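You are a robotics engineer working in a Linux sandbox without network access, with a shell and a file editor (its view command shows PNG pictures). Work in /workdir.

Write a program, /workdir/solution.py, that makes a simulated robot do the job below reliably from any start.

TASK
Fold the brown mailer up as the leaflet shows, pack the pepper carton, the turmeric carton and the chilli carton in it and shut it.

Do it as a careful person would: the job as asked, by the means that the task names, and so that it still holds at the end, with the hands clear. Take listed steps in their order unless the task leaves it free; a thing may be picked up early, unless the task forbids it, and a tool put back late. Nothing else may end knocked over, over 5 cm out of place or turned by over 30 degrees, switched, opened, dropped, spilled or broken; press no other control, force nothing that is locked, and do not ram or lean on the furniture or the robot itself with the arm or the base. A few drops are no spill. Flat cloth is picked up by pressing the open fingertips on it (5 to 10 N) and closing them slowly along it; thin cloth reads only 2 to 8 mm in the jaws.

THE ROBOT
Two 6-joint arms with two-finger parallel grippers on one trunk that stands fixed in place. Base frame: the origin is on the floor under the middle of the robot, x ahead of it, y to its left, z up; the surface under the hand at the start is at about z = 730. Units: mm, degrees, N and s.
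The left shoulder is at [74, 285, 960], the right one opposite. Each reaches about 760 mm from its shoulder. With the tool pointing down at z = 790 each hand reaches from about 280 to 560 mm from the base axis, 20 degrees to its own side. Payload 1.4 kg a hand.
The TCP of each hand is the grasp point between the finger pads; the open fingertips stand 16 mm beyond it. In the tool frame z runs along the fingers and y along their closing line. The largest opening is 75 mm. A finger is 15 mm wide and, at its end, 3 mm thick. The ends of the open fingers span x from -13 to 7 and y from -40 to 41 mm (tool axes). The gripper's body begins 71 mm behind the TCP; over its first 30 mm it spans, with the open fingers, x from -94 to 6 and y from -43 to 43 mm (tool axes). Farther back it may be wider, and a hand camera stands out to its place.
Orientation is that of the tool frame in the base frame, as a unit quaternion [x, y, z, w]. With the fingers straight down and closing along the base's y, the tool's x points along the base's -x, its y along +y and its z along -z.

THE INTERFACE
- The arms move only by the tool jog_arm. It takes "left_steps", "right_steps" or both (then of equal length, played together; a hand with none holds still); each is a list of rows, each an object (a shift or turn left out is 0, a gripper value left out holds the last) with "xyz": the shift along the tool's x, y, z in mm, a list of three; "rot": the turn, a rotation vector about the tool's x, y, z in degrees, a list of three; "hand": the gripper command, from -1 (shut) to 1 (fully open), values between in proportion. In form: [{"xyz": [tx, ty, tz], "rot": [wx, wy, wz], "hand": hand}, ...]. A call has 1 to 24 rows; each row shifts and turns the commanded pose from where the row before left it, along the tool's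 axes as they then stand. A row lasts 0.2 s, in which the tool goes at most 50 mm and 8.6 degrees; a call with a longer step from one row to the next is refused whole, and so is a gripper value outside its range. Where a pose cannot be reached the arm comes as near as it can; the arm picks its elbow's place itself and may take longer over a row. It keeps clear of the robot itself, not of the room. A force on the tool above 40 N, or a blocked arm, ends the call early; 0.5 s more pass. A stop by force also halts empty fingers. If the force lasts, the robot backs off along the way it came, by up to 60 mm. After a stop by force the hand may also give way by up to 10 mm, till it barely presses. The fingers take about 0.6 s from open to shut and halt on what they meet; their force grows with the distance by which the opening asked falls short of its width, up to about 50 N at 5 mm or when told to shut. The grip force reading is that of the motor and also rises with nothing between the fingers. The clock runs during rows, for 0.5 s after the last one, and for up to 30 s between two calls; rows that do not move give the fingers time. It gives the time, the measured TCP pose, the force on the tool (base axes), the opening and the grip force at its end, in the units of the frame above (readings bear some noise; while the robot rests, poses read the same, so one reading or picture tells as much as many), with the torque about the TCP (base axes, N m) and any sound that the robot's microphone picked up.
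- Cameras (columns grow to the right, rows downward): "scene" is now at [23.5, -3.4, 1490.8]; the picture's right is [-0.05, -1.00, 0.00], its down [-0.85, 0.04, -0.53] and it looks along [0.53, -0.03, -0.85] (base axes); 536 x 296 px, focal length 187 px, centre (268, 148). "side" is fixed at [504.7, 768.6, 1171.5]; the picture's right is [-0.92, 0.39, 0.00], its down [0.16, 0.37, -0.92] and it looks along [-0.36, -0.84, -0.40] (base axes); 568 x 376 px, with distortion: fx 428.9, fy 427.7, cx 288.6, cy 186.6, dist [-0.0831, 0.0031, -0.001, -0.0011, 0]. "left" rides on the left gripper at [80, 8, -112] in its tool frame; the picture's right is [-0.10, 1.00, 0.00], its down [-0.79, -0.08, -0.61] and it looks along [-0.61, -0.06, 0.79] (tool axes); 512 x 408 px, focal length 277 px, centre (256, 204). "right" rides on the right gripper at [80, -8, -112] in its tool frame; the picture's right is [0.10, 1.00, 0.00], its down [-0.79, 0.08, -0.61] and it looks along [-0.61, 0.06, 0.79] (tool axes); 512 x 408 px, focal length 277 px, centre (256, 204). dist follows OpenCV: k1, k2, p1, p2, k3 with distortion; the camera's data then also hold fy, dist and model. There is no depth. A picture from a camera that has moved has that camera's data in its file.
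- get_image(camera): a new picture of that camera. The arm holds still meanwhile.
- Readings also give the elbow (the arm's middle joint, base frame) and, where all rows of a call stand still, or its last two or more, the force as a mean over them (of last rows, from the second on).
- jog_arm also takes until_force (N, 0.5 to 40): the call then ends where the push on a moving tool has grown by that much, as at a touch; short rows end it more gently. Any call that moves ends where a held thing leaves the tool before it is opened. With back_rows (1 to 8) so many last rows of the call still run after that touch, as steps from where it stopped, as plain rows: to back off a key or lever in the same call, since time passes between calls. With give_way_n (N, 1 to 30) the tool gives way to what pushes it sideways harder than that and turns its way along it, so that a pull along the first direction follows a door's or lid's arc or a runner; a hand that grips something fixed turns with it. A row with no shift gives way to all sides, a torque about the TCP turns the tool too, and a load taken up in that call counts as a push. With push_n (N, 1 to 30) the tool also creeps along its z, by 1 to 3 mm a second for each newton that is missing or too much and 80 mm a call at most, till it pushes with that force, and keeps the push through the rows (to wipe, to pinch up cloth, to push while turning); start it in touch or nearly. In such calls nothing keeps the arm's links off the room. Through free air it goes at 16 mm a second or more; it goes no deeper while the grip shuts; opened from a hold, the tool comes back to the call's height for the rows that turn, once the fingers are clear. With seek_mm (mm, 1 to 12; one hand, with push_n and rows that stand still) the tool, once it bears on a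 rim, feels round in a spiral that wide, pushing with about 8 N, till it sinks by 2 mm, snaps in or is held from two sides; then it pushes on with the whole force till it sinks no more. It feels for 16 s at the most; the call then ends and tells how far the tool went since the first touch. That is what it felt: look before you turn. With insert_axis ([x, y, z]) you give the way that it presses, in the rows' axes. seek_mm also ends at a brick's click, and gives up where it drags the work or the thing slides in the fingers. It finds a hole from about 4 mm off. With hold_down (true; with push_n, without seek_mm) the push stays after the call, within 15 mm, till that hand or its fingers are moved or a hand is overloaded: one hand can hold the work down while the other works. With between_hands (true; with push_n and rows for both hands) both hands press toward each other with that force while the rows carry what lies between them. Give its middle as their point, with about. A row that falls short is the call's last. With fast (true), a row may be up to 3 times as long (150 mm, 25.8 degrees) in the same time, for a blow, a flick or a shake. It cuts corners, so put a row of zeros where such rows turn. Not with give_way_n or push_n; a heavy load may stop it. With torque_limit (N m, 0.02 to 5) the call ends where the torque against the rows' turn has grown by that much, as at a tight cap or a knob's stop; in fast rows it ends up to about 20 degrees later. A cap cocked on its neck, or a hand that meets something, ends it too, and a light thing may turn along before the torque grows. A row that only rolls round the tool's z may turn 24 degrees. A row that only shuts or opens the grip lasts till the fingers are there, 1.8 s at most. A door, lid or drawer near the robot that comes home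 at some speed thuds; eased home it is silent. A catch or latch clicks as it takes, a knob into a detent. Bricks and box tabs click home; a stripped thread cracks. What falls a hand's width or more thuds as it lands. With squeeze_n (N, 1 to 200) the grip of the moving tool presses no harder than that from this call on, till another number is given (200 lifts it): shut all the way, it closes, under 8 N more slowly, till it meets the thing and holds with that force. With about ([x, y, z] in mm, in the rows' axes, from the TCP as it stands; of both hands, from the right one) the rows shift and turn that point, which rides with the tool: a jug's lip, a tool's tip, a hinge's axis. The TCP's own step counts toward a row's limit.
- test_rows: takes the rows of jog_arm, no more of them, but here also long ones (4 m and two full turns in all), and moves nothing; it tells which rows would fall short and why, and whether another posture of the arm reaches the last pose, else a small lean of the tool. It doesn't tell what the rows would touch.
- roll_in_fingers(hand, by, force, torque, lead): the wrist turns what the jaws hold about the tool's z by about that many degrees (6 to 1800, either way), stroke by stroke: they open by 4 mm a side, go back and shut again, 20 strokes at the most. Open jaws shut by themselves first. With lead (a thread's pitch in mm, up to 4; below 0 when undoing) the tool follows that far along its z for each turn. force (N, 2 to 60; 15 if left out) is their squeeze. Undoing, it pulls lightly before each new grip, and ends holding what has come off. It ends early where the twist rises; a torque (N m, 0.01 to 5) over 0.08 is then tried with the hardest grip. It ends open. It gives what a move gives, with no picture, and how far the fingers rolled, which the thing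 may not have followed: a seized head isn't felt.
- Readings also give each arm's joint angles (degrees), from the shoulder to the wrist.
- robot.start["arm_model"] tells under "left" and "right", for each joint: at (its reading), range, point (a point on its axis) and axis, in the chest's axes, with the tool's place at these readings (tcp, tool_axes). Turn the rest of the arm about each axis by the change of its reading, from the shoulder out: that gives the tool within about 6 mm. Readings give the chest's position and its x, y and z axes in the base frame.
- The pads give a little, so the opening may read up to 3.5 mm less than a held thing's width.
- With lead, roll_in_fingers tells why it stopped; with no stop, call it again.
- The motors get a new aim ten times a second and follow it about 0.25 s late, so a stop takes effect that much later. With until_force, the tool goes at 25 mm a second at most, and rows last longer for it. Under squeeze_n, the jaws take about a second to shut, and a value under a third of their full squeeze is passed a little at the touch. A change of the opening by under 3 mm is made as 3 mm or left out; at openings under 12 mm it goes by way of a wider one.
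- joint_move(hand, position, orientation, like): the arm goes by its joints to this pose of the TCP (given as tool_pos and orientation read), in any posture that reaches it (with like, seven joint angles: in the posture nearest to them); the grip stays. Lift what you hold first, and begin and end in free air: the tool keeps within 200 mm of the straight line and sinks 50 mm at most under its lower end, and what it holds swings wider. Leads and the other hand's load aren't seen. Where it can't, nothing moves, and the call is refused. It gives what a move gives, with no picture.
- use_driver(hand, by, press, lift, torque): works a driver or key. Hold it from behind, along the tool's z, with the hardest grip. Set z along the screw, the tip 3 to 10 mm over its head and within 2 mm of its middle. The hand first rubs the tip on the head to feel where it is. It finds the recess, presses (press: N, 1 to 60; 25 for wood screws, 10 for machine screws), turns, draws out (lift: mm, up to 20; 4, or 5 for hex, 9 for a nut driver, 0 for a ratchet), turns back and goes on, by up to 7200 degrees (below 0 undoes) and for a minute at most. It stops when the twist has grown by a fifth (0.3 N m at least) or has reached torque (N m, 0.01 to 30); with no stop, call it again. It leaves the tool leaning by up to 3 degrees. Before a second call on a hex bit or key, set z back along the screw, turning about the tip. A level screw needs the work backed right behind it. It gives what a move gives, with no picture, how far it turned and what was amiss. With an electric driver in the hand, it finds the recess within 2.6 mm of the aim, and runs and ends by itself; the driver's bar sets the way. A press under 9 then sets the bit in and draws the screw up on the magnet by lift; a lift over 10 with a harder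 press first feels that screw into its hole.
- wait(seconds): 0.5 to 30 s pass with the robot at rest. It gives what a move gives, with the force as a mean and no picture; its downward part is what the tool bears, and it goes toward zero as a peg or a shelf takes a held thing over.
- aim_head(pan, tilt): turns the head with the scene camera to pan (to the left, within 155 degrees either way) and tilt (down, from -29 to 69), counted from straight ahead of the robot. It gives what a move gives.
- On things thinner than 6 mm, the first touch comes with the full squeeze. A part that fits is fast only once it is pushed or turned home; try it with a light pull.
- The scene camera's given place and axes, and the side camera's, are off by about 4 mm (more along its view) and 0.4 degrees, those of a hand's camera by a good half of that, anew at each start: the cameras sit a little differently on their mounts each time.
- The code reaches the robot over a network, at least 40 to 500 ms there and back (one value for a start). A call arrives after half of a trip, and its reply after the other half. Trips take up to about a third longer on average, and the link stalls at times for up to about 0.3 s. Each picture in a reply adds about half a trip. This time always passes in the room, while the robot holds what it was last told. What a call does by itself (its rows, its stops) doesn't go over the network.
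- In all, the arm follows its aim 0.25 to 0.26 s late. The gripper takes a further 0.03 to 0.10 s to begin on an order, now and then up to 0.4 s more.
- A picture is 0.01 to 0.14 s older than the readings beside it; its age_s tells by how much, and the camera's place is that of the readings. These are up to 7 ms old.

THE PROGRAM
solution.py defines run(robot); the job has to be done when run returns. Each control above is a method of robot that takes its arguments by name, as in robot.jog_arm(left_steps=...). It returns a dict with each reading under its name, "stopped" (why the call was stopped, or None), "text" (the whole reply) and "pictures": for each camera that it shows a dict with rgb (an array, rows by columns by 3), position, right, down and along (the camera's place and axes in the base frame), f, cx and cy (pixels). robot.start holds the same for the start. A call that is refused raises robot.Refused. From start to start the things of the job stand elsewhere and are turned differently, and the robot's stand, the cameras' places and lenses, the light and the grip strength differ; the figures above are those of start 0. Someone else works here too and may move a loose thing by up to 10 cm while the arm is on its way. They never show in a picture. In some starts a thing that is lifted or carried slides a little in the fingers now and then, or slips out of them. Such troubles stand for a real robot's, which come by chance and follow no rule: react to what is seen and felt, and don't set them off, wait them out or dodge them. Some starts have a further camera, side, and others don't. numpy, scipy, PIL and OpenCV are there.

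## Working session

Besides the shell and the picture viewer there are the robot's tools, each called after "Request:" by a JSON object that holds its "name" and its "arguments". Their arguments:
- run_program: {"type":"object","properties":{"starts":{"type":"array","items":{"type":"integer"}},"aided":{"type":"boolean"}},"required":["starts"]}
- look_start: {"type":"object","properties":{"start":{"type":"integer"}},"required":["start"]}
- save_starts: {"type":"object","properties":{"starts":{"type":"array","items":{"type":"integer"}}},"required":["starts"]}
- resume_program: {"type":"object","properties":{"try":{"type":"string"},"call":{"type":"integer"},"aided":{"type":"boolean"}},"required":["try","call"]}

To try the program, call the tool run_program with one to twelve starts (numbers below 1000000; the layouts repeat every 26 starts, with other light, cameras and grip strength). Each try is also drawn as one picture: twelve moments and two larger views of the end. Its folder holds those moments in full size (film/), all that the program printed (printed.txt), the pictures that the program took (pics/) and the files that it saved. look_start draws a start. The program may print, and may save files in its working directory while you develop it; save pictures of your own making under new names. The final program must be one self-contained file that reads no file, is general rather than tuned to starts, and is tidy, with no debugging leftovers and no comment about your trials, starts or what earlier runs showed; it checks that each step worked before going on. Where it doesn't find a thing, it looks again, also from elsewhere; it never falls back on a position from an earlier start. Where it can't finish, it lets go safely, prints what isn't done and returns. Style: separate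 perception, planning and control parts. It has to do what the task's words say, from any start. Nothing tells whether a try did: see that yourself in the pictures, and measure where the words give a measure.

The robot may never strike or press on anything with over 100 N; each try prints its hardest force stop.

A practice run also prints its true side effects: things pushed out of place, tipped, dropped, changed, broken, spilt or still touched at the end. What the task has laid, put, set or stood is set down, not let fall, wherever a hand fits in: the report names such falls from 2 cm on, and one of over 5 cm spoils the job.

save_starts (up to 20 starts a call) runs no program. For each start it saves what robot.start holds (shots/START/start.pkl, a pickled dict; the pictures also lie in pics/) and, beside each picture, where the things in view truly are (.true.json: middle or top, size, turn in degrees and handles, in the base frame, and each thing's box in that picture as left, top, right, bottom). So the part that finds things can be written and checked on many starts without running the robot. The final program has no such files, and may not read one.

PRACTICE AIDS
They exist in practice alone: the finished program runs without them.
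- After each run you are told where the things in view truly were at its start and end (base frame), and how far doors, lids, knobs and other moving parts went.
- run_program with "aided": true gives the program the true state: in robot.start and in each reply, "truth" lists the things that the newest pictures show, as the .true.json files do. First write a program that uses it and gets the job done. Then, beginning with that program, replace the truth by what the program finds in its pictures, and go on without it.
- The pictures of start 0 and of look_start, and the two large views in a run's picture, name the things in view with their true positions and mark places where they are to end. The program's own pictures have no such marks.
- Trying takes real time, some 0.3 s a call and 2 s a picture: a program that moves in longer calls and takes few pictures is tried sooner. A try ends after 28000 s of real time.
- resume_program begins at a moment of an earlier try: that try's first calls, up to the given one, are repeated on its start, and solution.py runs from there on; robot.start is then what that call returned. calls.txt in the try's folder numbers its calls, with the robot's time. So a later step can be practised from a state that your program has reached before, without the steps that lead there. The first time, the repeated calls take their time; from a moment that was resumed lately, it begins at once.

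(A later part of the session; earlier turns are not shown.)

```bash
cd /workdir; cat src/world.py src/cartons.py src/stage.py
```

```text
def panel_points(step=9.0):
    """Points spread over each panel and along its rim."""
    out = {}
    for name, (_, _, _, outline) in PANELS.items():
        rim = [a + (b - a) * t for a, b in zip(outline, np.roll(outline, -1, 0))
               for t in np.arange(0, 1, step / max(step, np.linalg.norm(b - a)))]
        lo, hi = outline.min(0), outline.max(0)
        contour = outline[:, :2].astype(np.float32)
        grid = [(u, v, 0.0) for u in np.arange(lo[0], hi[0], 1.6 * step) for v in np.arange(lo[1], hi[1], 1.6 * step)
                if cv2.pointPolygonTest(contour, (float(u), float(v)), True) > 4]
        out[name] = np.array(rim + grid)
    return out


PANEL_POINTS = panel_points()
SUFFIX = {RIGHT: 'R', LEFT: 'L'}
LOWEST = 'the lowest corner of the fingertips'
BOARD, BOARD_Z, BOARD_THICKNESS = np.array([900.0, 360.0]), 740.0, 10.0
CARTON = np.array([40.0, 62.0, 17.0])
CARTON_TOP = np.array([(u, v, 0.5) for u in (-0.5, 0, 0.5) for v in (-0.5, -0.17, 0.17, 0.5)]) * CARTON
CARTON_RIM = np.array([(u, v, 0) for u, v in product(np.linspace(-0.5, 0.5, 21), repeat=2) if max(abs(u), abs(v)) == 0.5]) * CARTON
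CARTON_CORNERS = np.array([(u, v, z) for u in (-0.5, 0.5) for v in (-0.5, 0.5) for z in (-0.5, 0.5)]) * CARTON


class World:
    """What is known of the things on the board. The board's y points away from the robot."""
    LEAFLET_GAP, LEAFLET_LEAN = 28.0, np.radians(30)

    def __init__(self):
        self.board = self.mailer = None
        self.angles = {name: 0.0 for name in PANELS if name != 'base'}
        self.cartons, self.packed = {}, {}

    def note_carton(self, name, place=None):
        """A carton lies on the board, or in the mailer, with which it then rides; without a place it is lost from sight."""
        self.cartons.pop(name, None)
        self.packed.pop(name, None)
        if place is not None:
            local = inv(self.mailer) @ place
            if (np.abs(local[:2, 3]) < [72, 36]).all():
                self.packed[name] = local
            else:
                self.cartons[name] = place

    def board_margin(self, points):
        """How far inside the board's edge these points are."""
        return (BOARD / 2 - np.abs((points[..., :2] - self.board[:2, 3]) @ self.board[:2, :2])).min(-1)

    def headroom(self, points):
        """How far points are above the board and in front of the leaflet, which leans back behind its far edge."""
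        if self.board is None:
            return points[:, 2] - BOARD_Z
        _, y, z = apply(inv(self.board), points).T
        return np.minimum(z, (BOARD[1] / 2 + self.LEAFLET_GAP - y) * np.cos(self.LEAFLET_LEAN) + z * np.sin(self.LEAFLET_LEAN))

    def card(self, frame=None):
        """Points all over the mailer, where it is or at another pose."""
        frame, folds = self.mailer if frame is None else frame, panel_frames(self.angles)
        return np.concatenate([apply(frame @ folds[name], points) for name, points in PANEL_POINTS.items()])

    def obstacles(self, but=None):
        """Points on all that stands above the board, with one carton left out."""
        points = [np.zeros((0, 3)) if self.mailer is None else self.card()]
        points = np.concatenate(points + [apply(T, CARTON_TOP) for name, T in self.cartons.items() if name != but])
        return points[points[:, 2] > BOARD_Z + 4]

    def lid_slope(self):
        return self.angles['back'] + self.angles['lid']

    def locked(self, side):
        """Whether a side wall stands by itself: one that is not latched springs half open."""
        return self.angles['outer' + SUFFIX[side]] > 80

    def free_to_roll(self, side):
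        """Whether a side wall would pass the lid's wing, and its top come down on the back ear and not shut it out."""
        wing = 'wing' + SUFFIX[side]
        return self.angles['back'] > 79 and apply(panel_frames(self.angles)[wing], PANEL_POINTS[wing])[:, 1].min() > 41

    def loose_flaps(self):
        """The creases that a passing hand can turn."""
        ears = [ear + S for side, S in SUFFIX.items() for ear in ('fear', 'bear') if not self.locked(side)]
        return ['lid', 'tuck', 'wingR', 'wingL'] + ears + ['front', 'back'] * (len(ears) == 4)


class Hand:
    """Aims of one hand, given in a frame and written for the right hand: the left one's are mirrored in u."""

    def __init__(self, frame, side, lean=(0, 0), camera=-45.0, tip=TIP, opening=0.0):
        self.frame, self.side = frame, side
        self.usual = dict(lean=lean, camera=camera, tip=tip, opening=opening)

    def __call__(self, u, v, z, force=(0, 0, 0), **changes):
        style = {**self.usual, **changes}
        (lean_u, lean_v), s = style['lean'], self.side
        camera = style['camera'] if s == RIGHT else 180 - style['camera']
        R = from_rotvec([-lean_v, s * lean_u, 0]) @ rot(Z, camera) @ np.diag([1.0, -1.0, -1.0])
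        if style['tip'] is LOWEST:
            tip = TIP + np.clip(-8 * R[2], -1, 1) * [7, 3 + style['opening'] / 2, 0]
        else:
            tip = np.array(style['tip'], float) * [1, s, 1]
        F = self.frame[:3, :3]
        return Aim(apply(self.frame, [s * u, v, z]), F @ R, tip, F @ (np.array(force, float) * [s, 1, 1]), float(style['opening']))


class CartonFinder:
    """Finds the cartons on the board by their colour against the wood, and fits a box's outline to each."""
    COLOURS = {'pepper': (-0.35, -0.06), 'turmeric': (-0.02, 0.57), 'chilli': (0.65, 0.01)}
    MIDDLE = BOARD_Z + CARTON[2] / 2

    def __init__(self, picture, world):
        self.picture, self.world = picture, world
        self.pixels = np.dstack(np.indices(picture.free.shape)[::-1]).astype(float)
        ground = picture.on_plane(self.pixels, BOARD_Z)
        way = np.linalg.norm(ground - picture.camera[:3, 3], axis=2)
        margin = world.board_margin(ground)
        self.on_wood, self.over_wood = ((picture.free > 0.5) & (margin > least) for least in (3 + 0.008 * way, -35))
        self.pixel_area = (way / picture.f) ** 2
        chroma = -np.diff(picture.logs, axis=2)
        self.chroma = chroma - (np.median(chroma[self.on_wood], axis=0) if self.on_wood.any() else 0)

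    def blob(self, name):
        """The outline of the largest patch of a carton's colour or None, and the pixels that tell.

        Those just beyond the board's edge don't, where the table has that colour too."""
        colour = np.array(self.COLOURS[name])
        along, across = (self.chroma @ axis / (colour @ colour) for axis in (colour, [-colour[1], colour[0]]))
        rim = self.over_wood & ~self.on_wood
        known = self.on_wood if (along[rim] > 0.3).sum() > 0.25 * rim.sum() else self.over_wood
        mask = np.uint8(known & (along > 0.55) & (np.abs(across) < 0.45 * along))
        size = 1 + 2 * int(5 / np.sqrt(np.median(self.pixel_area[mask > 0]))) if mask.any() else 1
        count, labels = cv2.connectedComponents(cv2.dilate(mask, np.ones((size, size))))
        areas = np.bincount(labels.ravel(), (mask * self.pixel_area).ravel(), count)
        return cv2.convexHull(np.int32(self.pixels[(labels == areas.argmax()) & (mask > 0)])) if areas.max() > 350 else None, known

    def outline(self, x):
        corners, _ = self.picture.project(apply(level(*x, self.MIDDLE), CARTON_CORNERS))
        return cv2.convexHull(np.float32(corners))[:, 0]

    def cover(self, x, pixels):
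        """How much of each pixel a carton at (x, y, yaw) covers."""
        hull = self.outline(x)
        normals = (np.roll(hull, -1, 0) - hull) @ [[0, 1], [-1, 0]]
        normals /= np.linalg.norm(normals, axis=1, keepdims=True)
        return np.clip((pixels @ normals.T - (hull * normals).sum(1)).min(1) + 0.5, 0, 1)

    def find(self, name):
        """By how many millimetres a carton's pose may be off, and that pose; or None."""
        picture, (hull, known) = self.picture, self.blob(name)
        if hull is None:
            return None
        patch = cv2.fillConvexPoly(np.zeros(known.shape, np.uint8), hull, 1) > 0
        centre = picture.on_plane(self.pixels[patch].mean(0), self.MIDDLE)
        points = picture.on_plane(self.pixels, self.MIDDLE + 6)
        near = np.linalg.norm(points - centre, axis=2) < 75
        stride = max(1, int(np.sqrt(near.sum() / 5000)))
        near &= (self.pixels % stride == 0).all(2)
        frames = [self.world.mailer @ F for F in panel_frames(self.world.angles).values()]
        unseen = ~known[near] | covered(points[near], picture.camera[:3, 3], frames)
        votes, pixels = np.where(patch[near], 1.0, np.where(unseen, -0.03, -1.0)), self.pixels[near]
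        score = lambda x: 100 * self.cover(x, pixels) @ votes / patch[near].sum()
        x, fit = max((climb(score, [*centre[:2], yaw], [6, 6, 12], 5) for yaw in (0, 60, 120)), key=lambda found: found[1])
        shown = patch.sum() / cv2.contourArea(self.outline(x))
        doubt = np.sqrt(self.pixel_area[patch].mean()) + 40 * max(0.0, 0.8 - shown, shown - 1.08) + 0.2 * max(0.0, 88 - fit)
        return (doubt, level(*x, self.MIDDLE)) if fit > 60 and shown > 0.2 else None


class Eyes:
    """Takes pictures and keeps the world up to date with them."""

    def __init__(self, robot, arms, world):
        self.robot, self.arms, self.world = robot, arms, world
        self.tracker = Tracker(arms, world)

    def picture(self, side=None):
        """A picture from a hand's camera or the head's, without the robot and what it carries."""
        arm = self.arms.get(side)
        name = arm.name if arm else 'scene'
        picture = Picture(self.robot.get_image(camera=name)['pictures'][name], arm)
        picture.hide(TRUNK)
        for other in self.arms.values():
            picture.hide(other.solids(other.joints(), other.width))
        return picture

    def find_blank(self, scene):
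        """Looks all over the head's picture for the board and the flat blank."""
        view = TopView(scene, BOARD_Z)
        if self.world.board is None:
            self.world.board, _ = view.find_board()
        self.world.mailer = view.find_blank(self.world)[0] @ pose(p=Z)
        self.tracker.loosen(6, 2)
        return self.tracker.update([scene])

    def find_mailer(self, scene):
        """Looks in the head's picture for the mailer as it was last folded."""
        self.world.mailer = level(*next(self.tracker.hunt([scene])), BOARD_Z + 1)
        return True

    def find_cartons(self, pictures, names=CartonFinder.COLOURS, doubt=np.inf):
        """Notes the cartons that these pictures show, and tells by how much each may be off."""
        finders, doubts = [CartonFinder(picture, self.world) for picture in pictures], {}
        for name in names:
            if found := [sight for finder in finders if (sight := finder.find(name)) and sight[0] < doubt]:
                doubts[name], place = min(found, key=lambda sight: sight[0])
                self.world.note_carton(name, place)
        return doubts


def way_between(first, last, count):
    """Poses along a straight, evenly turning way over the board."""
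    turn = wrap(heading(last) - heading(first))
    return [pose(rot(Z, turn * t) @ first[:3, :3], first[:3, 3] + (last - first)[:3, 3] * t) for t in np.linspace(0, 1, count)]


Pull = namedtuple('Pull', 'gap z opening longest cameras leans')


class Stager:
    """Picks places on the board, and how the hands stand there so that they keep clear of things and of the robot."""
    TIPS = 6
    BEST_PLACE, OVERHANG = np.array([382.0, 4.0]), 16.0
    SLOTS = [(-42, -48.5), (5, -3), (47, 43)]
    LANES = np.array([(u, v, 0) for u in range(100, 201, 20) for v in range(110, 191, 20)]
                     + [(s * u, v, 0) for s in (-1, 1) for u in range(190, 271, 20) for v in range(-45, 26, 14)])
    LEANS = [lean for lean in product(range(-60, 61, 12), range(-60, 37, 6)) if np.hypot(*lean) < 66]
    UPRIGHT = [lean for lean in LEANS if np.hypot(*lean) < 33]
    RAKE = Pull(14, 6, 28, 999, (-90, 90), [(0, v) for v in range(-50, 51, 10)])
    HOOKS = Pull(16, 6, 0, 75, (0, 180), LEANS), Pull(9, 9, 0, 75, (0, 180), LEANS)
    PRESSES = [Pull(-11, 17, 0, 90, (90, -90, 45, 135, 0, 180), leans) for leans in (UPRIGHT, LEANS)]

    def __init__(self, arms, world):
        self.arms, self.world = arms, world

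    def room(self, side, aim, things):
        """The least clearance of an arm at an aim, its joints' limits included."""
        arm = self.arms[side]
        q = arm.solve(replace(aim, force=np.zeros(3)))
        margin = arm.kin.margin(q)
        if margin < -10:
            return 1.5 * margin
        solids = arm.solids(q, aim.opening)
        beads, sizes = solids.beads()
        each = solids.distances(things).min(1, initial=99)
        each[:self.TIPS] += 5
        floor = (self.world.headroom(beads) - sizes)[solids.owner >= self.TIPS].min() + 4
        return min(1.5 * margin, floor, (TRUNK.distances(beads) - sizes).min() - 8, each.min())

    def gap(self, aims):
        """How far the arms are apart at these aims."""
        right, left = (self.arms[side].solids(self.arms[side].solve(aims[side]), aims[side].opening) for side in (RIGHT, LEFT))
        beads, sizes = left.beads()
        return (right.distances(beads) - sizes).min()

    def work_place(self, at_edge=False):
        """Where the mailer faces the robot; at the edge, the right corner of its flat front wall overhangs the board."""
        board, corner = self.world.board, apply(level(0, 0, -90, 0), [70, -87, 0])
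        spots = np.mgrid[-400:401, slice(1) if at_edge else slice(-9, 28, 3), :1].reshape(3, -1).T - (BOARD[1] / 2 + self.OVERHANG) * Y
        spots = (apply(board, spots) - corner)[:, :2]
        return level(*spots[np.argmin((spots - self.BEST_PLACE) ** 2 @ [3, 1])], -90, BOARD_Z + 1)

    def taken_ground(self, goal):
        """Points on the board that the blank passes on its way to a goal, or the fingers as they slide under it there."""
        points = [self.world.card(frame) for frame in way_between(self.world.mailer, goal, 9)] + [apply(goal, self.LANES)]
        points.append(apply(self.work_place(), self.LANES[self.LANES[:, 1] < 100]))
        return cKDTree(np.concatenate(points)[:, :2])

    def in_the_way(self, goal):
        ground = self.taken_ground(goal)
        return [name for name, T in self.world.cartons.items() if ground.query(apply(T, CARTON_TOP)[:, :2])[0].min() < 14]

    def nearer_hand(self, name):
        return min(self.arms, key=lambda side: np.linalg.norm(self.arms[side].kin.base - self.world.cartons[name][:3, 3]))

    def free_runs(self, name, spots):
        """What a carton lacks on its straight ways to these spots: room beside other things, and the board under it."""
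        start = self.world.cartons[name][:2, 3]
        others = [apply(T, CARTON_TOP) for other, T in self.world.cartons.items() if other != name]
        things = cKDTree(np.concatenate([self.world.card()] + others)[:, :2])
        room = things.query(start + (spots - start)[:, None] * np.linspace(0.1, 1, 10)[:, None])[0]
        lacks = [42 - self.world.board_margin(spots), min(42, things.query(start)[0] - 4) - room.min(1)]
        return np.maximum(lacks, 0).sum(0), room[:, -1]

    def free_spot(self, side, name, ground=None):
        """A place on the board to which a carton can be drawn straight, and where the hand can take it however it lies."""
        spots = np.mgrid[200:720:10, -460:461:10].reshape(2, -1).T.astype(float)
        length, reach = (np.linalg.norm(spots - point[:2], axis=1) for point in (self.world.cartons[name][:, 3], self.arms[side].kin.base))
        lack, room = self.free_runs(name, spots)
        lack += np.maximum(30 - length, 0) + (np.maximum(60 - ground.query(spots)[0], 0) if ground else 0)
        ease = np.minimum(np.min([spots[:, 0] - 320, 515 - reach, room - 70], 0), 25)
        return spots[np.argmax(ease * (0.3 if ground else 1) - 10 * lack - 0.06 * length)]

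    def facing(self, side, point):
        """A frame on the board whose v points away from an arm's foot."""
        out = point[:2] - self.arms[side].kin.base[:2]
        return level(*point[:2], np.degrees(np.arctan2(out[1], out[0])) - 90, BOARD_Z)

    @staticmethod
    def hovering(aim):
        return aim.moved(25 * Z).backed(35).opened(60 - 30 * abs(aim.R[2, 1]))

    def fingertip(self, side, hand, spot, leans, things):
        """The room of a hand whose fingertips come down on a spot, and its aim, at the least of these leans that leaves enough."""
        best = -99, None
        for lean in sorted(leans, key=np.linalg.norm):
            aim = hand(*spot, lean=lean)
            if self.arms[side].margin(aim) > 3:
                room = min(self.room(side, at, things) for at in (aim, aim.moved(25 * Z), self.hovering(aim)))
                best = max(best, (min(room, 14) - 0.06 * np.linalg.norm(lean), aim), key=lambda option: option[0])
                if room > 12:
                    break
        return best

    def carton_pull(self, side, name, goal):
        """The first and last aims of a pull towards a goal, and where it leaves the carton.

        Two fingertips rake it along from behind. Where they can't, one hooks it, or else presses on its top, for a short way."""
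        carton, things = self.world.cartons[name], self.world.obstacles(but=name)
        whole = np.append(goal - carton[:2, 3], 0)
        pulls = [*product((self.RAKE, self.HOOKS[0], self.PRESSES[0]), [0]), *product(self.HOOKS, (0, 25, -25, 50, -50)), (self.PRESSES[1], 0)]
        for (gap, z, opening, longest, cameras, leans), swerve in pulls:
            length, way = min(np.linalg.norm(whole), longest), rot(Z, swerve) @ unit(whole)
            frame, end = level(*carton[:2, 3], np.degrees(np.arctan2(way[1], way[0])) + 90, BOARD_Z), (carton[:3, 3] + length * way)[:2]
            if swerve and self.free_runs(name, end[None])[0] > 8:
                continue
            rim = apply(inv(frame) @ carton, CARTON_RIM)
            behind = rim[np.abs(rim[:, 0]) < 12 + opening / 2, 1].max() + gap if gap > 0 else rim[np.abs(rim[:, 0]) < 3, 1].min() - gap
            for camera in cameras:
                hand = Hand(frame, side, camera=camera, tip=LOWEST, opening=opening)
                room, first = self.fingertip(side, hand, (0, behind, z), leans, things)
                if room > 1:
                    room, last = self.fingertip(side, hand, (0, min(behind, 22) - length, z), leans, things)
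                if room > 1:
                    return *(replace(aim, force=-11 * (gap < 0) * Z) for aim in (first, last)), end
        raise Trouble(f'the {name} carton is out of reach')

    def carton_hold(self, side, frame, lean, opening):
        return Hand(frame, side, lean=(0, -lean), camera=-90, opening=opening)(0, -3, -3.5)

    def carton_grip(self, side, name):
        """How far the hand leans, and its aim, to take a carton across its width; None where there is no room for it."""
        things, options = self.world.obstacles(but=name), []
        for lean in (22, 27, 32, 37):
            for half in (0, 180):
                aim = self.carton_hold(side, self.world.cartons[name] @ pose(rot(Z, half)), lean, 66)
                room = min(self.room(side, aim.moved(z * Z), things) for z in (0, 45))
                options.append((min(room, 12) - 0.1 * abs(lean - 34), lean, aim))
        room, *grip = max(options, key=lambda option: option[0])
        return grip if room > 4 else None

    def held_carton(self, lean):
        """A gripped carton as a solid in the tool's frame."""
        return inv(self.carton_hold(RIGHT, np.eye(4), lean, 0).pose()), CARTON / 2, 2.0

    def carton_place(self, side, lean, nudge=0.0):
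        """Aims over the first free slot, down in it and at its end. Near a wall the carton is tilted."""
        down, home = max(self.SLOTS, key=lambda slot: min([abs(slot[1] - T[0, 3]) for T in self.world.packed.values()] + [30]))

        def hold(u, lift):
            tilt = np.clip((abs(u) - 32) * 0.75, 0, 14)
            frame = self.world.mailer @ pose(rot(Y, -np.sign(u) * tilt), [u, 6, 9.5 + lift + tilt / 3])
            return self.carton_hold(side, frame, lean, 30)

        return hold(down + nudge, 72), hold(down + nudge, 1.5), hold(home, 0)

    def drag(self, goal):
        """The way of the blank in one stroke towards a goal, and of the two fingertips that press on it."""
        first, turn = self.world.mailer, wrap(heading(goal) - heading(self.world.mailer))
        pivot = pose(p=[0, 60, 0])
        strokes = int(np.ceil(abs(turn) / 50 + 1e-6))
        frames = [F @ inv(pivot) for F in way_between(first @ pivot, goal @ pivot, 6 * strokes + 1)[:7]]
        across = frames[3][1, :3]
        ring = 12 * np.array([(np.cos(a), np.sin(a), 0) for a in np.arange(8) * np.pi / 4])
        things, options = self.world.obstacles(), []
        for v, half, left, camera in product((0, 30, 60, 100, 140), (110, 90, 70), (0, 25, 50), (-70, -40)):
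            spots = {s: v * Y + (left - s * half) * across for s in self.arms}
            if any((panel_at(spot + ring) < 0).any() for spot in spots.values()):
                continue
            ways = {s: [Hand(level(*apply(F, spot)[:2], -90, BOARD_Z + 1), s, (7, -6), camera, LOWEST)(0, 0, 1) for F in frames]
                    for s, spot in spots.items()}
            ends = [{s: way[k] for s, way in ways.items()} for k in (0, -1)]
            room = [min(self.room(s, aim, things), self.world.board_margin(aim.point) - 14) for end in ends for s, aim in end.items()]
            room += [self.gap(end) - 18 for end in ends]
            options.append((min(*room, 12) + 0.06 * half - 0.01 * (v + left) - 0.002 * camera, ways))
        return frames[-1], max(options, key=lambda option: option[0])[1]

    def viewpoint(self, side, frame, spot, lean, camera, distance):
        """An aim at which a spot of a frame lies in the clear upper part of a hand's picture."""
        return Hand(frame, side, lean, camera, np.array([80, -8, -112]) + distance * unit([-0.36, 0.03, 0.93]), 75)(*spot)

    def aside(self, side):
        """A hand out of the head's view of the board."""
        return Hand(level(300, 0, -90, BOARD_Z), side, lean=(10, -10), opening=75)(430, -20, 240)

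    def at_rest(self, side):
        """A hand beside the mailer, out of the other's way."""
        return Hand(level(*self.world.mailer[:2, 3], -90, BOARD_Z), side, lean=(20, -10), camera=-60, opening=75)(190, -30, 130)
```

```bash
cd /workdir; cat src/blank.py src/arms.py src/strokes.py src/main.py
```

```text
def mirrored(points):
    return [(-u, v) for u, v in points]


def symmetric(half):
    return half + mirrored(half[::-1])


def make_panels():
    """The blank, flat: name -> (parent, hinge point, hinge axis, outline). u points right, v to the lid."""
    notch = [(10.5, -98), (9.1, -92.8), (5.2, -88.9), (0.01, -87.5)]
    tuck = [(75, 188), (75, 216), (72.3, 226), (65, 233.3), (55, 236)]
    panels = {
        'base': (None, (0, 0), X, symmetric([(85.5, -46), (85.5, 46)])),
        'front': ('base', (0, -46), -X, symmetric([(83, -46), (83, -98)] + notch)),
        'back': ('base', (0, 46), X, symmetric([(83, 46), (83, 98)])),
        'lid': ('back', (0, 98), X, symmetric([(77, 98), (77, 188)])),
        'tuck': ('lid', (0, 188), X, symmetric(tuck))}
    ear = [(83, 48.5), (121, 48.5), (125, 52), (125, 80), (96, 96), (83, 96.5)]
    wing = [(77, 101), (85, 102.5), (95, 107), (105, 116), (114, 127), (121, 138), (121, 168), (77, 183)]
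    inner = [(143, -43), (192.5, -40.5), (192.5, -9), (194.5, -8), (194.5, 8), (192.5, 9), (192.5, 40.5), (143, 43)]
    for side, s in (('R', 1), ('L', -1)):
        for name, parent, u, outline in (
                ('fear', 'front', 83, [(u, -v) for u, v in ear]), ('bear', 'back', 83, ear), ('wing', 'lid', 77, wing),
                ('outer', 'base', 85.5, [(85.5, -47), (138, -47), (138, 47), (85.5, 47)]),
                ('top', 'outer' + side, 138, [(138, -43.5), (143, -43.5), (143, 43.5), (138, 43.5)]),
                ('inner', 'top' + side, 143, inner)):
            panels[name + side] = (parent, (s * u, 0), -s * Y, outline if s > 0 else mirrored(outline))
    return {n: (p, np.array([*h, 0.0]), a, np.array([[*q, 0.0] for q in o])) for n, (p, h, a, o) in panels.items()}


PANELS = make_panels()


def panel_frames(angles):
    """Where each panel's flat outline goes in the mailer's frame at these fold angles."""
    frames = {}
    for name, (parent, hinge, axis, _) in PANELS.items():
        frames[name] = np.eye(4) if parent is None else frames[parent] @ turn_about(hinge, axis, angles.get(name, 0.0))
    return frames


def make_labels():
    image = np.full((1000, 1000), -1, np.int16)
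    for k, (_, _, _, outline) in enumerate(PANELS.values()):
        cv2.fillPoly(image, [np.int32((outline[:, :2] + 250) * 32)], k, shift=4)
    return image


LABELS = make_labels()


def panel_at(points):
    """The number of the panel at these points of the flat blank, or -1."""
    cells = np.clip(np.rint((points[..., :2] + 250) * 2), 0, 999).astype(int)
    return LABELS[cells[..., 1], cells[..., 0]]


RIGHT, LEFT = 1, -1
TIP = np.array([0.0, 0.0, 16.0])


class Trouble(Exception):
    """A step that cannot be carried on as planned."""


class NoWay(Trouble):
    """A place to which a hand finds no way."""


class Failure(Exception):
    """A step that did not work for all its tries."""


@dataclass
class Aim:
    """Where a point of the hand shall be, how the hand is turned and opened, and how hard it pushes there."""
    point: np.ndarray
    R: np.ndarray
    tip: np.ndarray = field(default_factory=TIP.copy)
    force: np.ndarray = field(default_factory=lambda: np.zeros(3))
    opening: float = 0.0

    def pose(self):
        return pose(self.R, self.point - self.R @ self.tip)

    def moved(self, shift):
        return replace(self, point=self.point + shift, force=np.zeros(3))

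    def backed(self, way):
        return self.moved(-way * self.R[:, 2])

    def opened(self, opening):
        return replace(self, opening=float(opening))

    def towards(self, goal, t):
        mix = lambda a, b: a + (b - a) * t
        return Aim(mix(self.point, goal.point), self.R @ from_rotvec(t * rotvec(self.R.T @ goal.R)),
                   mix(self.tip, goal.tip), mix(self.force, goal.force), mix(self.opening, goal.opening))


class Arm:
    """One arm: its geometry as calibrated, and what it was last told."""
    STIFFNESS = np.array([280.0, 280.0, 280.0, 22.0, 20.0, 15.0])
    USUAL = np.array([10.0, 40.0, 95.0, 35.0, 75.0, 0.0])

    def __init__(self, side, start):
        self.side = side
        self.name = 'right' if side == RIGHT else 'left'
        self.kin = Kinematics(start['arm_model'][self.name], np.array(start['chest position']))
        self.carry()
        along, right = unit([-0.61, 0.061 * side, 0.792]), unit([0.1 * side, 1, 0])
        self.eye_design = pose(np.column_stack([right, np.cross(along, right), along]), [80, -8 * side, -111.5])
        self.set_errors(np.zeros(24))
        self.read(start)
        self.sent_opening = self.width
        self.forget()

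    def carry(self, *load):
        """From now on these solids, given in the tool's frame, ride with the hand."""
        self.shape = ArmShape(self.kin, self.side, load)

    def set_errors(self, errors):
        """Six numbers each: the foot's pose, the joints' offsets, how these change with the angle, and the camera's seat."""
        self.errors = errors
        foot, self.zeros, self.slopes, seat = errors.reshape(4, 6)
        self.mount = nudge(self.kin.base, foot)
        self.eye = self.eye_design @ nudge(np.zeros(3), seat)

    def recalibrate(self, errors):
        """Takes a new calibration; the hand stays where it is, so its aim changes."""
        q = self.solve(replace(self.aim, force=np.zeros(3)))
        self.set_errors(errors)
        T = self.pose_at(q)
        self.aim = replace(self.aim, point=apply(T, self.aim.tip), R=T[:3, :3])

    def swing(self, q):
        return np.sin(np.radians(q - self.USUAL))

    def offsets(self, q):
        return self.zeros + self.slopes * self.swing(q)

    def read(self, reply):
        n = self.name
        self.reading = pose(Rot.from_quat(reply[n + '_orientation']).as_matrix(), reply[n + '_tool_pos'])
        self.width, self.squeeze = reply[n + '_gripper_width'], reply[n + '_grasp_force']
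        self.force = np.array(reply.get(n + '_mean force', reply[n + '_contact_force']))

    def forget(self):
        """Take the measured pose for the commanded one."""
        self.command = self.reading.copy()
        self.rest_at(self.joints(), self.sent_opening)

    def rest_at(self, q, opening):
        T = self.pose_at(q)
        self.aim = Aim(apply(T, TIP), T[:3, :3], opening=opening)

    def joints(self):
        return self.kin.ik(self.reading)

    def pose_at(self, q):
        return self.mount @ self.kin.fk(q + self.offsets(q))

    def where(self, tip=None):
        """Where a point of the hand is by the readings."""
        return apply(self.pose_at(self.joints()), self.aim.tip if tip is None else tip)

    def solve(self, aim):
        """The joint command for an aim, its push included."""
        q = self.kin.ik(inv(self.mount) @ aim.pose())
        if aim.force.any():
            q = q + np.degrees(self.kin.torques(q, apply(inv(self.mount), aim.point), aim.force) / self.STIFFNESS)
        return q - self.offsets(q - self.offsets(q))

    def margin(self, aim):
        return self.kin.margin(self.solve(aim))

    def nearest(self, aim):
        """The aim, with the hand leaned about its point as little as the joints need."""
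        if self.margin(aim) > 1.5:
            return aim
        leaned = lambda turn: replace(aim, R=from_rotvec(turn) @ aim.R)
        turn, _ = climb(lambda turn: min(self.margin(leaned(turn)), 2) - 0.2 * np.linalg.norm(turn), np.zeros(3), [4, 4, 4])
        return leaned(turn) if np.linalg.norm(turn) < 11 else aim

    def solids(self, q, opening):
        return self.shape.solids(q + self.offsets(q), opening, self.mount)


class Driver:
    """Turns aims and joint paths into the robot's rows."""
    ROWS, ROW_MM, ROW_DEG = 24, 48.0, 8.3

    def __init__(self, robot):
        self.robot = robot
        self.arms = {side: Arm(side, robot.start) for side in (RIGHT, LEFT)}
        self.heard = ''

    def note(self, reply):
        for arm in self.arms.values():
            arm.read(reply)
        self.reply = reply
        self.heard += str(reply.get('heard') or '')

    def sounds(self):
        """What was heard since this was last asked."""
        heard, self.heard = self.heard, ''
        return heard

    def move(self, ways, speed=60.0, rest=0):
        """Each hand goes through its aims on straight lines; the hands pass aims of the same number together."""
        ways = {s: [self.arms[s].nearest(aim) for aim in (w if isinstance(w, list) else [w])] for s, w in ways.items()}
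        count = max(map(len, ways.values()))
        ways = {s: [self.arms[s].aim] + w + w[-1:] * (count - len(w)) for s, w in ways.items()}
        paths = {s: [] for s in ways}
        for k in range(count):
            rows = max(self.rows_between(w[k], w[k + 1], speed) for w in ways.values())
            for s, w in ways.items():
                for t in np.arange(1, rows + 1) / rows:
                    aim = w[k].towards(w[k + 1], t)
                    q = self.arms[s].solve(aim)
                    if self.arms[s].kin.margin(q) < 0:
                        raise NoWay(f'the {self.arms[s].name} hand does not reach {aim.point.round()}')
                    paths[s].append((q, aim.opening))
        self.play(paths, rest)
        for s, w in ways.items():
            self.arms[s].aim = w[-1]

    @staticmethod
    def rows_between(a, b, speed):
        way = np.linalg.norm(b.point - a.point) + np.linalg.norm(b.force - a.force) + abs(b.opening - a.opening) / 3
        return max(1, int(np.ceil(max(way / (0.2 * speed), np.linalg.norm(rotvec(a.R.T @ b.R)) / 6.0) - 1e-6)))

    def play(self, paths, rest=0):
        """Runs lists of (joint angles, opening), one entry a row or more where the step is too long."""
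        count = max(map(len, paths.values())) + rest
        paths = {s: p + p[-1:] * (count - len(p)) for s, p in paths.items()}
        rows = {s: [] for s in paths}
        for k in range(count):
            poses = {s: self.arms[s].kin.fk(p[k][0]) for s, p in paths.items()}
            steps = {s: inv(self.arms[s].command) @ T for s, T in poses.items()}
            parts = 1 + int(max(self.haste(D, paths[s][max(k - 1, 0)][0], paths[s][k][0]) for s, D in steps.items()))
            for s, D in steps.items():
                rows[s] += self.split(self.arms[s], D, parts, paths[s][k][1], paths[s][-1][1])
                self.arms[s].command = poses[s]
        total = len(next(iter(rows.values())))
        size = int(np.ceil(total / np.ceil(total / self.ROWS)))
        for k in range(0, total, size):
            self.note(self.robot.jog_arm(**{self.arms[s].name + '_steps': r[k:k + size] for s, r in rows.items()}))
            hitch = self.reply['stopped'] or next((key for key in self.reply if 'out of reach' in key), None)
            if hitch:
                for s in rows:
                    self.arms[s].sent_opening = self.arms[s].width
                    self.arms[s].forget()
                raise (Trouble if self.reply['stopped'] else NoWay)(hitch)

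    def haste(self, step, before, after):
        """How many rows a step is worth; an elbow that is almost straight has to go slowly."""
        elbow = max(min(before[2], after[2]), 20)
        shift, turn = np.linalg.norm(step[:3, 3]) / self.ROW_MM, np.linalg.norm(rotvec(step[:3, :3])) / self.ROW_DEG
        return max(shift * max(50 / elbow, 1) ** 2, turn, 5 * abs(after[2] - before[2]) / elbow)

    @staticmethod
    def split(arm, D, parts, opening, last_opening):
        turn = rotvec(D[:3, :3]) / parts
        rows = [{'xyz': (from_rotvec(turn * k).T @ D[:3, 3] / parts).round(4).tolist(), 'rot': turn.round(5).tolist()}
                for k in range(parts)]
        change = abs(opening - arm.sent_opening)
        if change >= 3 or (change > 0.5 and opening == last_opening):
            rows[0]['hand'] = float(np.clip(opening / 37.5 - 1, -1, 1))
            arm.sent_opening = opening
        return rows

    def wait(self, seconds):
        self.note(self.robot.wait(seconds=seconds))


@dataclass
class Key:
    """An aim of the working hand, and the crease angles to expect when it is there."""
    aim: Aim
    angles: dict = field(default_factory=dict)


def polar(hand, hinge, out):
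    """Aims about a level crease: radius, fold angle and the push that the crease needs."""
    hinge, out = np.array([*hinge, 0.0]), np.array([*out, 0.0])

    def at(radius, angle, push=0.0, **style):
        c, s = np.cos(np.radians(angle)), np.sin(np.radians(angle))
        return hand(*(hinge + radius * (c * out + s * Z)), force=push * (c * Z - s * out), **style)
    return at


class Strokes:
    """The ways of the fingers for each fold, laid out on the mailer as it was last seen.

    Card springs back to a little over half of its fold, so each crease is folded almost flat to leave it square."""
    CLAMP_Z = 20.0

    def __init__(self, world):
        self.world = world

    def hand(self, side, **style):
        return Hand(self.world.mailer, side, **style)

    def press(self, side, u, v, lean, camera):
        return self.hand(side, lean=lean, camera=camera, tip=LOWEST)(u, v, 1, force=(0, 0, -15))

    def flap_press(self, side):
        """Both fingertips, wide apart, on a side flap: they keep the blank from turning."""
        return self.hand(side, lean=(40, 0), camera=0, tip=(7, 0, 16), opening=54)(160, 0, 1, force=(0, 0, -22))

    def wall_grip(self, side, u, lean, frame=None):
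        """The front wall between the fingers."""
        return Hand(self.world.mailer if frame is None else frame, side, (lean, 0), 0, (0, 0, 0))(u, -46, 37)

    def tipped(self, aim, side, angle):
        """An aim that rides with the mailer as this is tipped over its bottom edge on one side."""
        T = turn_about(apply(self.world.mailer, [side * 85, 0, 0]), self.world.mailer[:3, 1], side * angle)
        return replace(aim, point=apply(T, aim.point) + 2 * Z, R=T[:3, :3] @ aim.R, force=np.zeros(3))

    def front_wall(self):
        """Under the corner that overhangs the board; up and over; and back."""
        hand = self.hand(RIGHT, lean=(5, -16), camera=0, tip=(2, 0, 16))
        at = polar(hand, (70, -46), (0, -1))
        fold = lambda *angles: [Key(at(39, angle), {'front': angle}) for angle in angles]
        return ([Key(hand(70, -114, 18)), Key(hand(70, -112, -9)), Key(hand(70, -87, -8))] + fold(10, 32, 55),
                fold(75, 95, 115, 135, 148, 158), fold(140, 115, 90) + [Key(at(45, 60), {'front': 88})])

    def behind_back(self, radius, angle, push, lean, back, lid=0):
        at = polar(self.hand(RIGHT, camera=-90, tip=(4, 0, 16)), (52, 46), (0, 1))
        return Key(at(radius, angle, push, lean=lean), {'back': back, 'lid': lid})

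    def under_lid(self, u, v, z, lean=(54, -4), back=0, lid=0, wing=0):
        return Key(self.hand(RIGHT, lean=lean, camera=-90, tip=(4, 0, 16))(u, v, z), {'back': back, 'lid': lid, 'wingR': wing})

    def lid_lift(self):
        """From under the wing up to past square, back, and out to the right."""
        under, behind = self.under_lid, self.behind_back
        return [under(78, 149, 11, (54, -4), 12, 5, 28), under(54, 143, 26, (54, -2), 25, 8, 44), under(52, 128, 56, (53, 2), 38, 12, 40),
                under(52, 104, 76, (52, 6), 52, 16, 28), *self.back_rise(), behind(74, 114, 2.5, (36, 8), 110, 6), behind(76, 85, 0, (46, 12), 80),
                behind(78, 62, 0, (50, 10), 62), under(52, 114, 42, (52, 6), 53, 0, 23), under(150, 136, 40, (52, 2), 53, 0, 23)]

    def back_rise(self):
        behind = self.behind_back
        return [behind(78, 66, 2, (50, 10), 62, 12), behind(76, 85, 2.2, (46, 12), 80, 14), behind(75, 105, 2.5, (40, 10), 100, 10)]

    def back_wall(self):
        """In behind the back wall and up; over until the lid lies on the base; and away."""
        under, behind, back = self.under_lid, self.behind_back, self.world.angles['back']
        way_in = [under(150, 136, 40, (52, 2), back, 0, 23), behind(78, min(back - 20, 50), 0, (52, 6), back)]
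        over = [behind(56, 141, 4, (20, 3), 140, 6), behind(45, 151, 6, (14, 0), 150), behind(44, 155, 7, (12, 0), 154, -5)]
        away = [behind(48, 140, 0, (24, 5), 135), behind(46, 110, 0, (42, 10), 108), behind(44, 85, 0, (48, 14), 88), behind(44, 60, 0, (48, 14), 88),
                under(135, 78, 45, (48, 14), 88, 0, 18)]
        return way_in + self.back_rise() + [behind(72, 125, 3, (30, 6), 120, 8)], over, away

    def ear(self, side, wall):
        """A fingertip's way round an ear's crease, and away. The back wall gives, the less the lower its ear is pressed."""
        rest, ear, keys = self.world.angles[wall], wall[0] + 'ear', []
        if wall == 'front':
            table = [(-45, rest, (34, -73), (28, -3), 0), (0, rest, (36, -73), (32, -3), 0), (45, rest, (38, -73), (38, 0), 0),
                     (90, rest, (40, -73), (38, 0), 0), (130, rest, (41, -73), (34, 0), -10), (168, rest, (39, -73), (32, 0), -20)]
        else:
            start = min(self.world.angles[ear + SUFFIX[side]] - 28, -45)
            table = [(start, rest, (29, 61), (42, 8), -90), (0, rest + 2, (30, 61), (44, 4), -90), (45, 87, (34, 64), (54, -10), -100),
                     (90, 85, (34, 65), (56, -22), -111), (125, 80, (34, 60), (53, -35), -123), (166, 74, (34, 58), (51, -41), -128)]
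        for angle, tilt, (radius, v), lean, camera in table:
            frame = panel_frames({wall: tilt, ear + 'R': angle})[ear + 'R']
            aim = self.hand(side, lean=lean, camera=camera)(*apply(frame, [83 + radius, v, -4]), force=frame[:3, 2] * max(angle, 0) / 70)
            keys.append(Key(aim, {ear + SUFFIX[side]: max(angle, 0)}))
        return keys, [keys[4], Key(keys[4].aim.backed(60), {ear + SUFFIX[side]: 90, **({'back': 80} if wall == 'back' else {})})]

    def side_wall(self, side):
        """The inner finger's way under a side flap, up and over; then both fingers close on the double wall."""
        hand, S = self.hand(side, camera=-90, lean=(45, -10)), SUFFIX[side]

        def key(outer, over, lean, opening=0.0):
            frame = panel_frames({'outerR': outer, 'topR': over / 2, 'innerR': over / 2})['innerR']
            aim = hand(*apply(frame, [178, -6, -2]), force=frame[:3, 2] * min(over, 80) / 35, lean=lean, opening=opening, tip=(0, opening / 2 + 1, 16))
            return Key(aim, {'outer' + S: outer, 'top' + S: over / 2, 'inner' + S: over / 2})

        under = [hand(228, -10, 24), hand(214, -10, 7), hand(180, -8, 7)]
        roll = [key(8, 6, (45, -10)), key(22, 20, (45, -14)), key(45, 41, (42, -20)), key(68, 60, (34, -26), 20), key(85, 80, (24, -28), 50),
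                key(86, 110, (20, -28), 50)]
        shut = [Key(hand(79, -6, 27, lean=(10, -28), opening=26)), Key(self.wall_clamp(side, 0, 24), {'outer' + S: 90, 'top' + S: 88, 'inner' + S: 92})]
        return under, roll, shut

    def over_wall(self, side):
        """The inner finger's way onto a side wall that has sprung half open."""
        hand = self.hand(side, camera=-90, lean=(34, -28), opening=50, tip=(0, 26, 16))
        return [Key(hand(u, -6, z)) for u, z in ((98, 80), (92, 58), (55, 56))]

    def wall_clamp(self, side, tilt, opening=0, force=(0, 0, 0)):
        """A side wall between the fingers, which are tilted inwards: the outer one lies on its top, the inner one presses its foot."""
        slant = np.radians(tilt)
        beyond = (52 - self.CLAMP_Z) * np.tan(slant)
        u = 88 + beyond - max(opening, 8 + beyond) / 2 / np.cos(slant)
        return self.hand(side, camera=-90, lean=(-tilt, -28))(u, -6, self.CLAMP_Z, opening=opening, force=force)

    def row_push(self, side):
        """With a side wall between the open fingers, the inner one goes down along it and pushes the cartons off it."""
        hand, end = self.hand(side, camera=-90, lean=(0, -32), opening=44, tip=(0, 22, 16)), 65 - 3 * side
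        way = [hand(u, -1, z) for u, z in ((68, 32), (80, 28), (80, 11), (end, 11), (end + 5, 24))]
        return [way[0].backed(55), *way, way[-1].backed(65)]

    def lid_frame(self, slope, back=None):
        """The frame of the lid's crease: u along it, z along the lid and v out of its outer face."""
        back = np.radians(self.world.angles['back'] if back is None else back)
        return self.world.mailer @ pose(rot(X, slope - 90), [0, 46 + 52 * np.cos(back), 52 * np.sin(back)])

    def lid_hand(self, side, slope):
        return Hand(self.lid_frame(slope), side, lean=(70, 0), camera=0)

    def lid_grip(self, side, slope, opening=0.0):
        """The lid between the fingers, from its side."""
        return self.lid_hand(side, slope)(59, 0, 29, opening=opening)

    def lid_prop(self, side, upright):
        """A fingertip's way in under the tuck of a lid that leans over the mailer, and up with it."""
        tuck, slope = np.radians(self.world.angles['tuck']), self.world.lid_slope()
        along, inward = np.array([0, -np.sin(tuck), np.cos(tuck)]), -np.array([0, np.cos(tuck), np.sin(tuck)])

        def key(slope, gap):
            spot = apply(self.lid_frame(slope), 90 * Z + 32 * along + gap * inward)
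            aim = Hand(pose(self.world.mailer[:3, :3], spot), side, (74, -4), -90)(52, 0, 0)
            return Key(aim, {'lid': slope - self.world.angles['back']})

        return [key(slope, 24)] + [key(step, 9) for step in np.linspace(slope, min(slope, upright), 5)]

    def lid_release(self, side, slope):
        """The front finger gives way to the wing as it springs back, and the hand draws off sideways."""
        hand = self.lid_hand(side, slope)
        wide, out = hand(59, 2, 29, tip=(0, -28, 16), opening=56), hand.frame[:3, 1]
        return [hand(59, 0, 29), wide, wide.backed(45).moved(4 * out), wide.backed(75).moved(8 * out)]

    def wing(self, side, slope):
        """The back finger's way round a wing's crease; it ends with the wing squeezed flat onto the lid."""
        hand, wing = self.lid_hand(side, slope), 'wing' + SUFFIX[side]

        def key(angle, radius, opening):
            c, s = np.cos(np.radians(angle)), np.sin(np.radians(angle))
            push = max(angle, 0) / 55 * (opening > 30)
            return Key(hand(77 + radius * c + 2 * s, 2 * c - radius * s, 44 - max(angle - 90, 0) / 7, force=(-push * s, -push * c, 0),
                            tip=(0, opening / 2 + 1, 16), opening=opening), {wing: max(angle, 0)})

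        return [key(-40, 32, 50), key(0, 32, 50), key(45, 32, 52), key(90, 32, 56), key(125, 31, 52), key(150, 27, 34), key(165, 22, 16),
                Key(self.lid_grip(side, slope), {wing: 172})]

    def tuck(self, side, slope, tuck, opening, lean=0, push=0.0):
        """The front finger on the tuck's outer face, with the other finger behind the lid."""
        lid, c, s = self.lid_frame(slope), np.cos(np.radians(tuck)), np.sin(np.radians(tuck))
        point = apply(lid, [0, 2 * c - 33 * s, 90 + 33 * c + 2 * s])
        hand = Hand(pose(self.world.mailer[:3, :3] @ rot(X, lean), point), side, (25, 0), 0, (7, opening / 2 + 1, 16), opening)
        return Key(replace(hand(12, 0, 0), force=-push * lid[:3, :3] @ [0, c, s]), {'lid': slope - self.world.angles['back'], 'tuck': max(tuck, 0)})

    def lid_top(self, side, slope, opening, lean, force):
        """The back finger on the lid's outer face."""
        frame = pose(self.world.mailer[:3, :3] @ rot(X, lean), apply(self.lid_frame(slope), [0, 1.5, 58]))
        aim = Hand(frame, side, (25, 0), 0, (7, -opening / 2 - 1, 16), opening)(12, 0, 0)
        return Key(replace(aim, force=-force * Z), {'lid': slope - self.world.angles['back'], 'tuck': 92})


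def run(robot):
    job = Job(robot)
    try:
        job.work()
    except (Failure, Trouble, robot.Refused) as failure:
        print(f'Not done: {failure}, and the steps after it.')
        job.give_up()
```

```bash
cd /workdir; cat tools/tr.sh; for s in 34 47 49; do echo "== $s"; W=220 tools/tr.sh 052_start$s "packing the pepper" 45; done
```

```text
#!/bin/bash
# tr.sh run from-pattern [lines]
grep -v "reach M[-0-9,]*\( tilt[0-9]*\)\?$" /workdir/runs/$1/trace.txt | sed -n "/$2/,\$p" | sed 's/action2\///' | cut -c1-${W:-190} | head -${3:-40}
== 34
#207 394s == packing the pepper carton
#210 402s cartons pepper ~1 at[341. 390.] d[ 1.5 -5.7  0.2]
#212 405s pack/take_carton M400,46,-89 |l [345 -56   6] F[-0 -0  2] w66
#212 405s TROUBLE stopped in row 3 (left hand): the force on the tool passed its limit at 40 N (the readings are from after the stop); the commanded pose is now the measured one
#213 407s withdraw/shift M400,46,-89 |l [356 -81  47] F[-0  1 -1] w66
#214 408s clear_hands/shift M400,46,-89 |r [212 -35 197] F[-0 -1 -1] w74
#215 411s clear_hands/shift M400,46,-89 |l [402 -80 200] F[-2 -2 -2] w66
#218 413s look28 rl 0.90 0.3s dM[ 6.4 -0.7  0. ] wingL=-1:-6
#221 416s look29 rl 0.92 0.1s dM[ 5.8 -1.1 -0.1] wingL=-1:-5
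#221 416s == packing the pepper carton
#224 421s cartons pepper ~1 at[341. 390.] d[ 1.5 -5.3  0.2]
#226 424s pack/take_carton M400,46,-89 |l [346 -57   5] F[ 0 -0  4] w66
#226 424s TROUBLE stopped in row 4 (left hand): the force on the tool passed its limit at 40 N (the readings are from after the stop); the commanded pose is now the measured one
#227 426s withdraw/shift M400,46,-89 |l [358 -81  47] F[-0  2 -2] w66
#228 427s clear_hands/shift M400,46,-89 |r [212 -36 197] F[-1  0 -2] w74
#229 430s clear_hands/shift M400,46,-89 |l [404 -80 198] F[-1 -1 -1] w66
#232 433s look30 rl 0.90 0.1s dM[ 6.5 -0.9 -0.1] wingL=-1:-5 tuck=-0:+4
#235 435s look31 rl 0.91 0.1s dM[ 5.9 -1.  -0.3] tuck=-0:+6
#235 435s == packing the pepper carton
#238 441s cartons pepper ~1 at[341. 390.] d[ 0.1 -6.4 -0.5]
#240 446s pack/take_carton M400,46,-89 |l [347 -57   4] F[ 0 -2  7] w36
#241 447s pack M400,46,-89 |l [345 -59  76] F[ 1  0 -2] w36
#243 451s look32 l 0.89 0.0s dM[ 5.4 -2.2  0. ] tuck=-0:+6
#245 455s pack/lower_carton M400,46,-89 |l [43  2 10] F[ 0 -0  2] w36
#246 456s pack M400,46,-89 |l [49  3 11] F[ 2 -1  2] w36
#247 459s pack M400,45,-89 |l [47  3 10] F[ 3 -2  1] w43
#248 461s withdraw/shift M400,45,-89 |l [ 36 -36  66] F[-1  1 -2] w43
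#252 466s look33 rl 0.89 0.2s dM[ 6.4 -0.2 -0.4] tuck=-0:+7
== 47
#185 335s == packing the pepper carton
#188 342s cartons pepper ~1 at[229. 222.] d[-9.2 -2.8  2. ]
#188 342s TROUBLE no free way (12 mm short)
#189 345s withdraw/shift M382,-26,-87 |l [ 250 -133   95] F[-1 -0 -2] w60
#190 346s clear_hands/shift M382,-26,-87 |r [206 -43 198] F[-0 -0 -2] w75
#191 348s clear_hands/shift M382,-26,-87 |l [ 270 -130  165] F[-1 -0 -1] w60
#194 350s look36 rl 0.88 0.3s dM[ 2.1 -4.8  0.5] wingL=-1:+5 tuck=0:+4
#197 352s look37 rl 0.89 0.1s dM[ 1.6 -5.6  0.5] wingL=-1:+4 tuck=0:+5
#197 352s == packing the pepper carton
#200 360s cartons pepper ~1 at[229. 222.] d[-10.7  -3.6   2. ]
#202 363s take_carton/pull_carton M382,-26,-87 |l [ 258 -198   10] F[ 0 -1  4] w0
#203 364s take_carton/pull_carton M382,-26,-87 |l [ 256 -179    9] F[ 0  2 -3] w0
#204 366s take_carton/pull_carton M382,-26,-87 |l [253 -92   6] F[-0  2 -2] w0
#205 368s take_carton/pull_carton M382,-26,-87 |l [254 -94  64] F[-0 -0 -2] w57
#206 368s cartons pepper ~1 at[315. 220.] d[-8.1 -3.2  0.5]
#209 374s cartons pepper ~1 at[315. 220.] d[-7.4 -3.5  0.5]
#211 378s pack/take_carton M382,-26,-87 |l [252 -59   4] F[-0 -0  1] w38
#212 380s pack M382,-26,-87 |l [251 -58  76] F[-0  1 -2] w38
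#214 382s look38 l 0.84 0.1s dM[ 2.4 -6.1  0.2] wingL=-1:+4 tuck=0:+5
#216 386s pack/lower_carton M382,-26,-87 tilt5 lid=-6 |l [43  3 13] F[ 0 -1  2] w38
#217 387s pack M384,-25,-88 tilt4 |l [45  3 13] F[ 4 -1  2] w38
#218 390s pack M393,-26,-86 lid=-5 |l [47  2 12] F[ 2 -1  0] w43
#219 392s withdraw/shift M393,-26,-86 |l [ 33 -24  74] F[ 0 -0 -2] w43
#223 396s look39 rl 0.88 0.1s dM[ 1.3 -5.3  0.4] tuck=0:+6
== 49
#198 385s == packing the pepper carton
#201 392s cartons pepper ~1 at[368. 346.] d[-3.4  1.8  0.5]
#203 397s pack/take_carton M391,2,-87 |l [347 -12   2] F[ 0 -3  6] w38
#204 398s pack M391,2,-87 |l [348 -10  74] F[ 0  0 -2] w38
#206 403s look37 l 0.86 0.1s dM[-0.3 -4.2  0.1] innerL=88:+5 topL=91:-4 wingL=-1:+3~3
#208 407s pack/lower_carton M391,2,-87 tilt2 |l [45  2 10] F[-1 -1  1] w38
#209 408s pack M392,2,-87 tilt2 |l [50  2 10] F[ 3 -2  1] w38
#210 411s pack M394,3,-86 |l [51  1  9] F[ 2 -1  0] w41
#211 413s withdraw/shift M388,2,-84 |l [ 37 -30  68] F[-1 -0 -2] w41
#215 417s look38 rl 0.90 0.3s dM[-0.5 -3.1  0.1] topL=91:-5 wingL=-1:+1 tuck=0:+5
```

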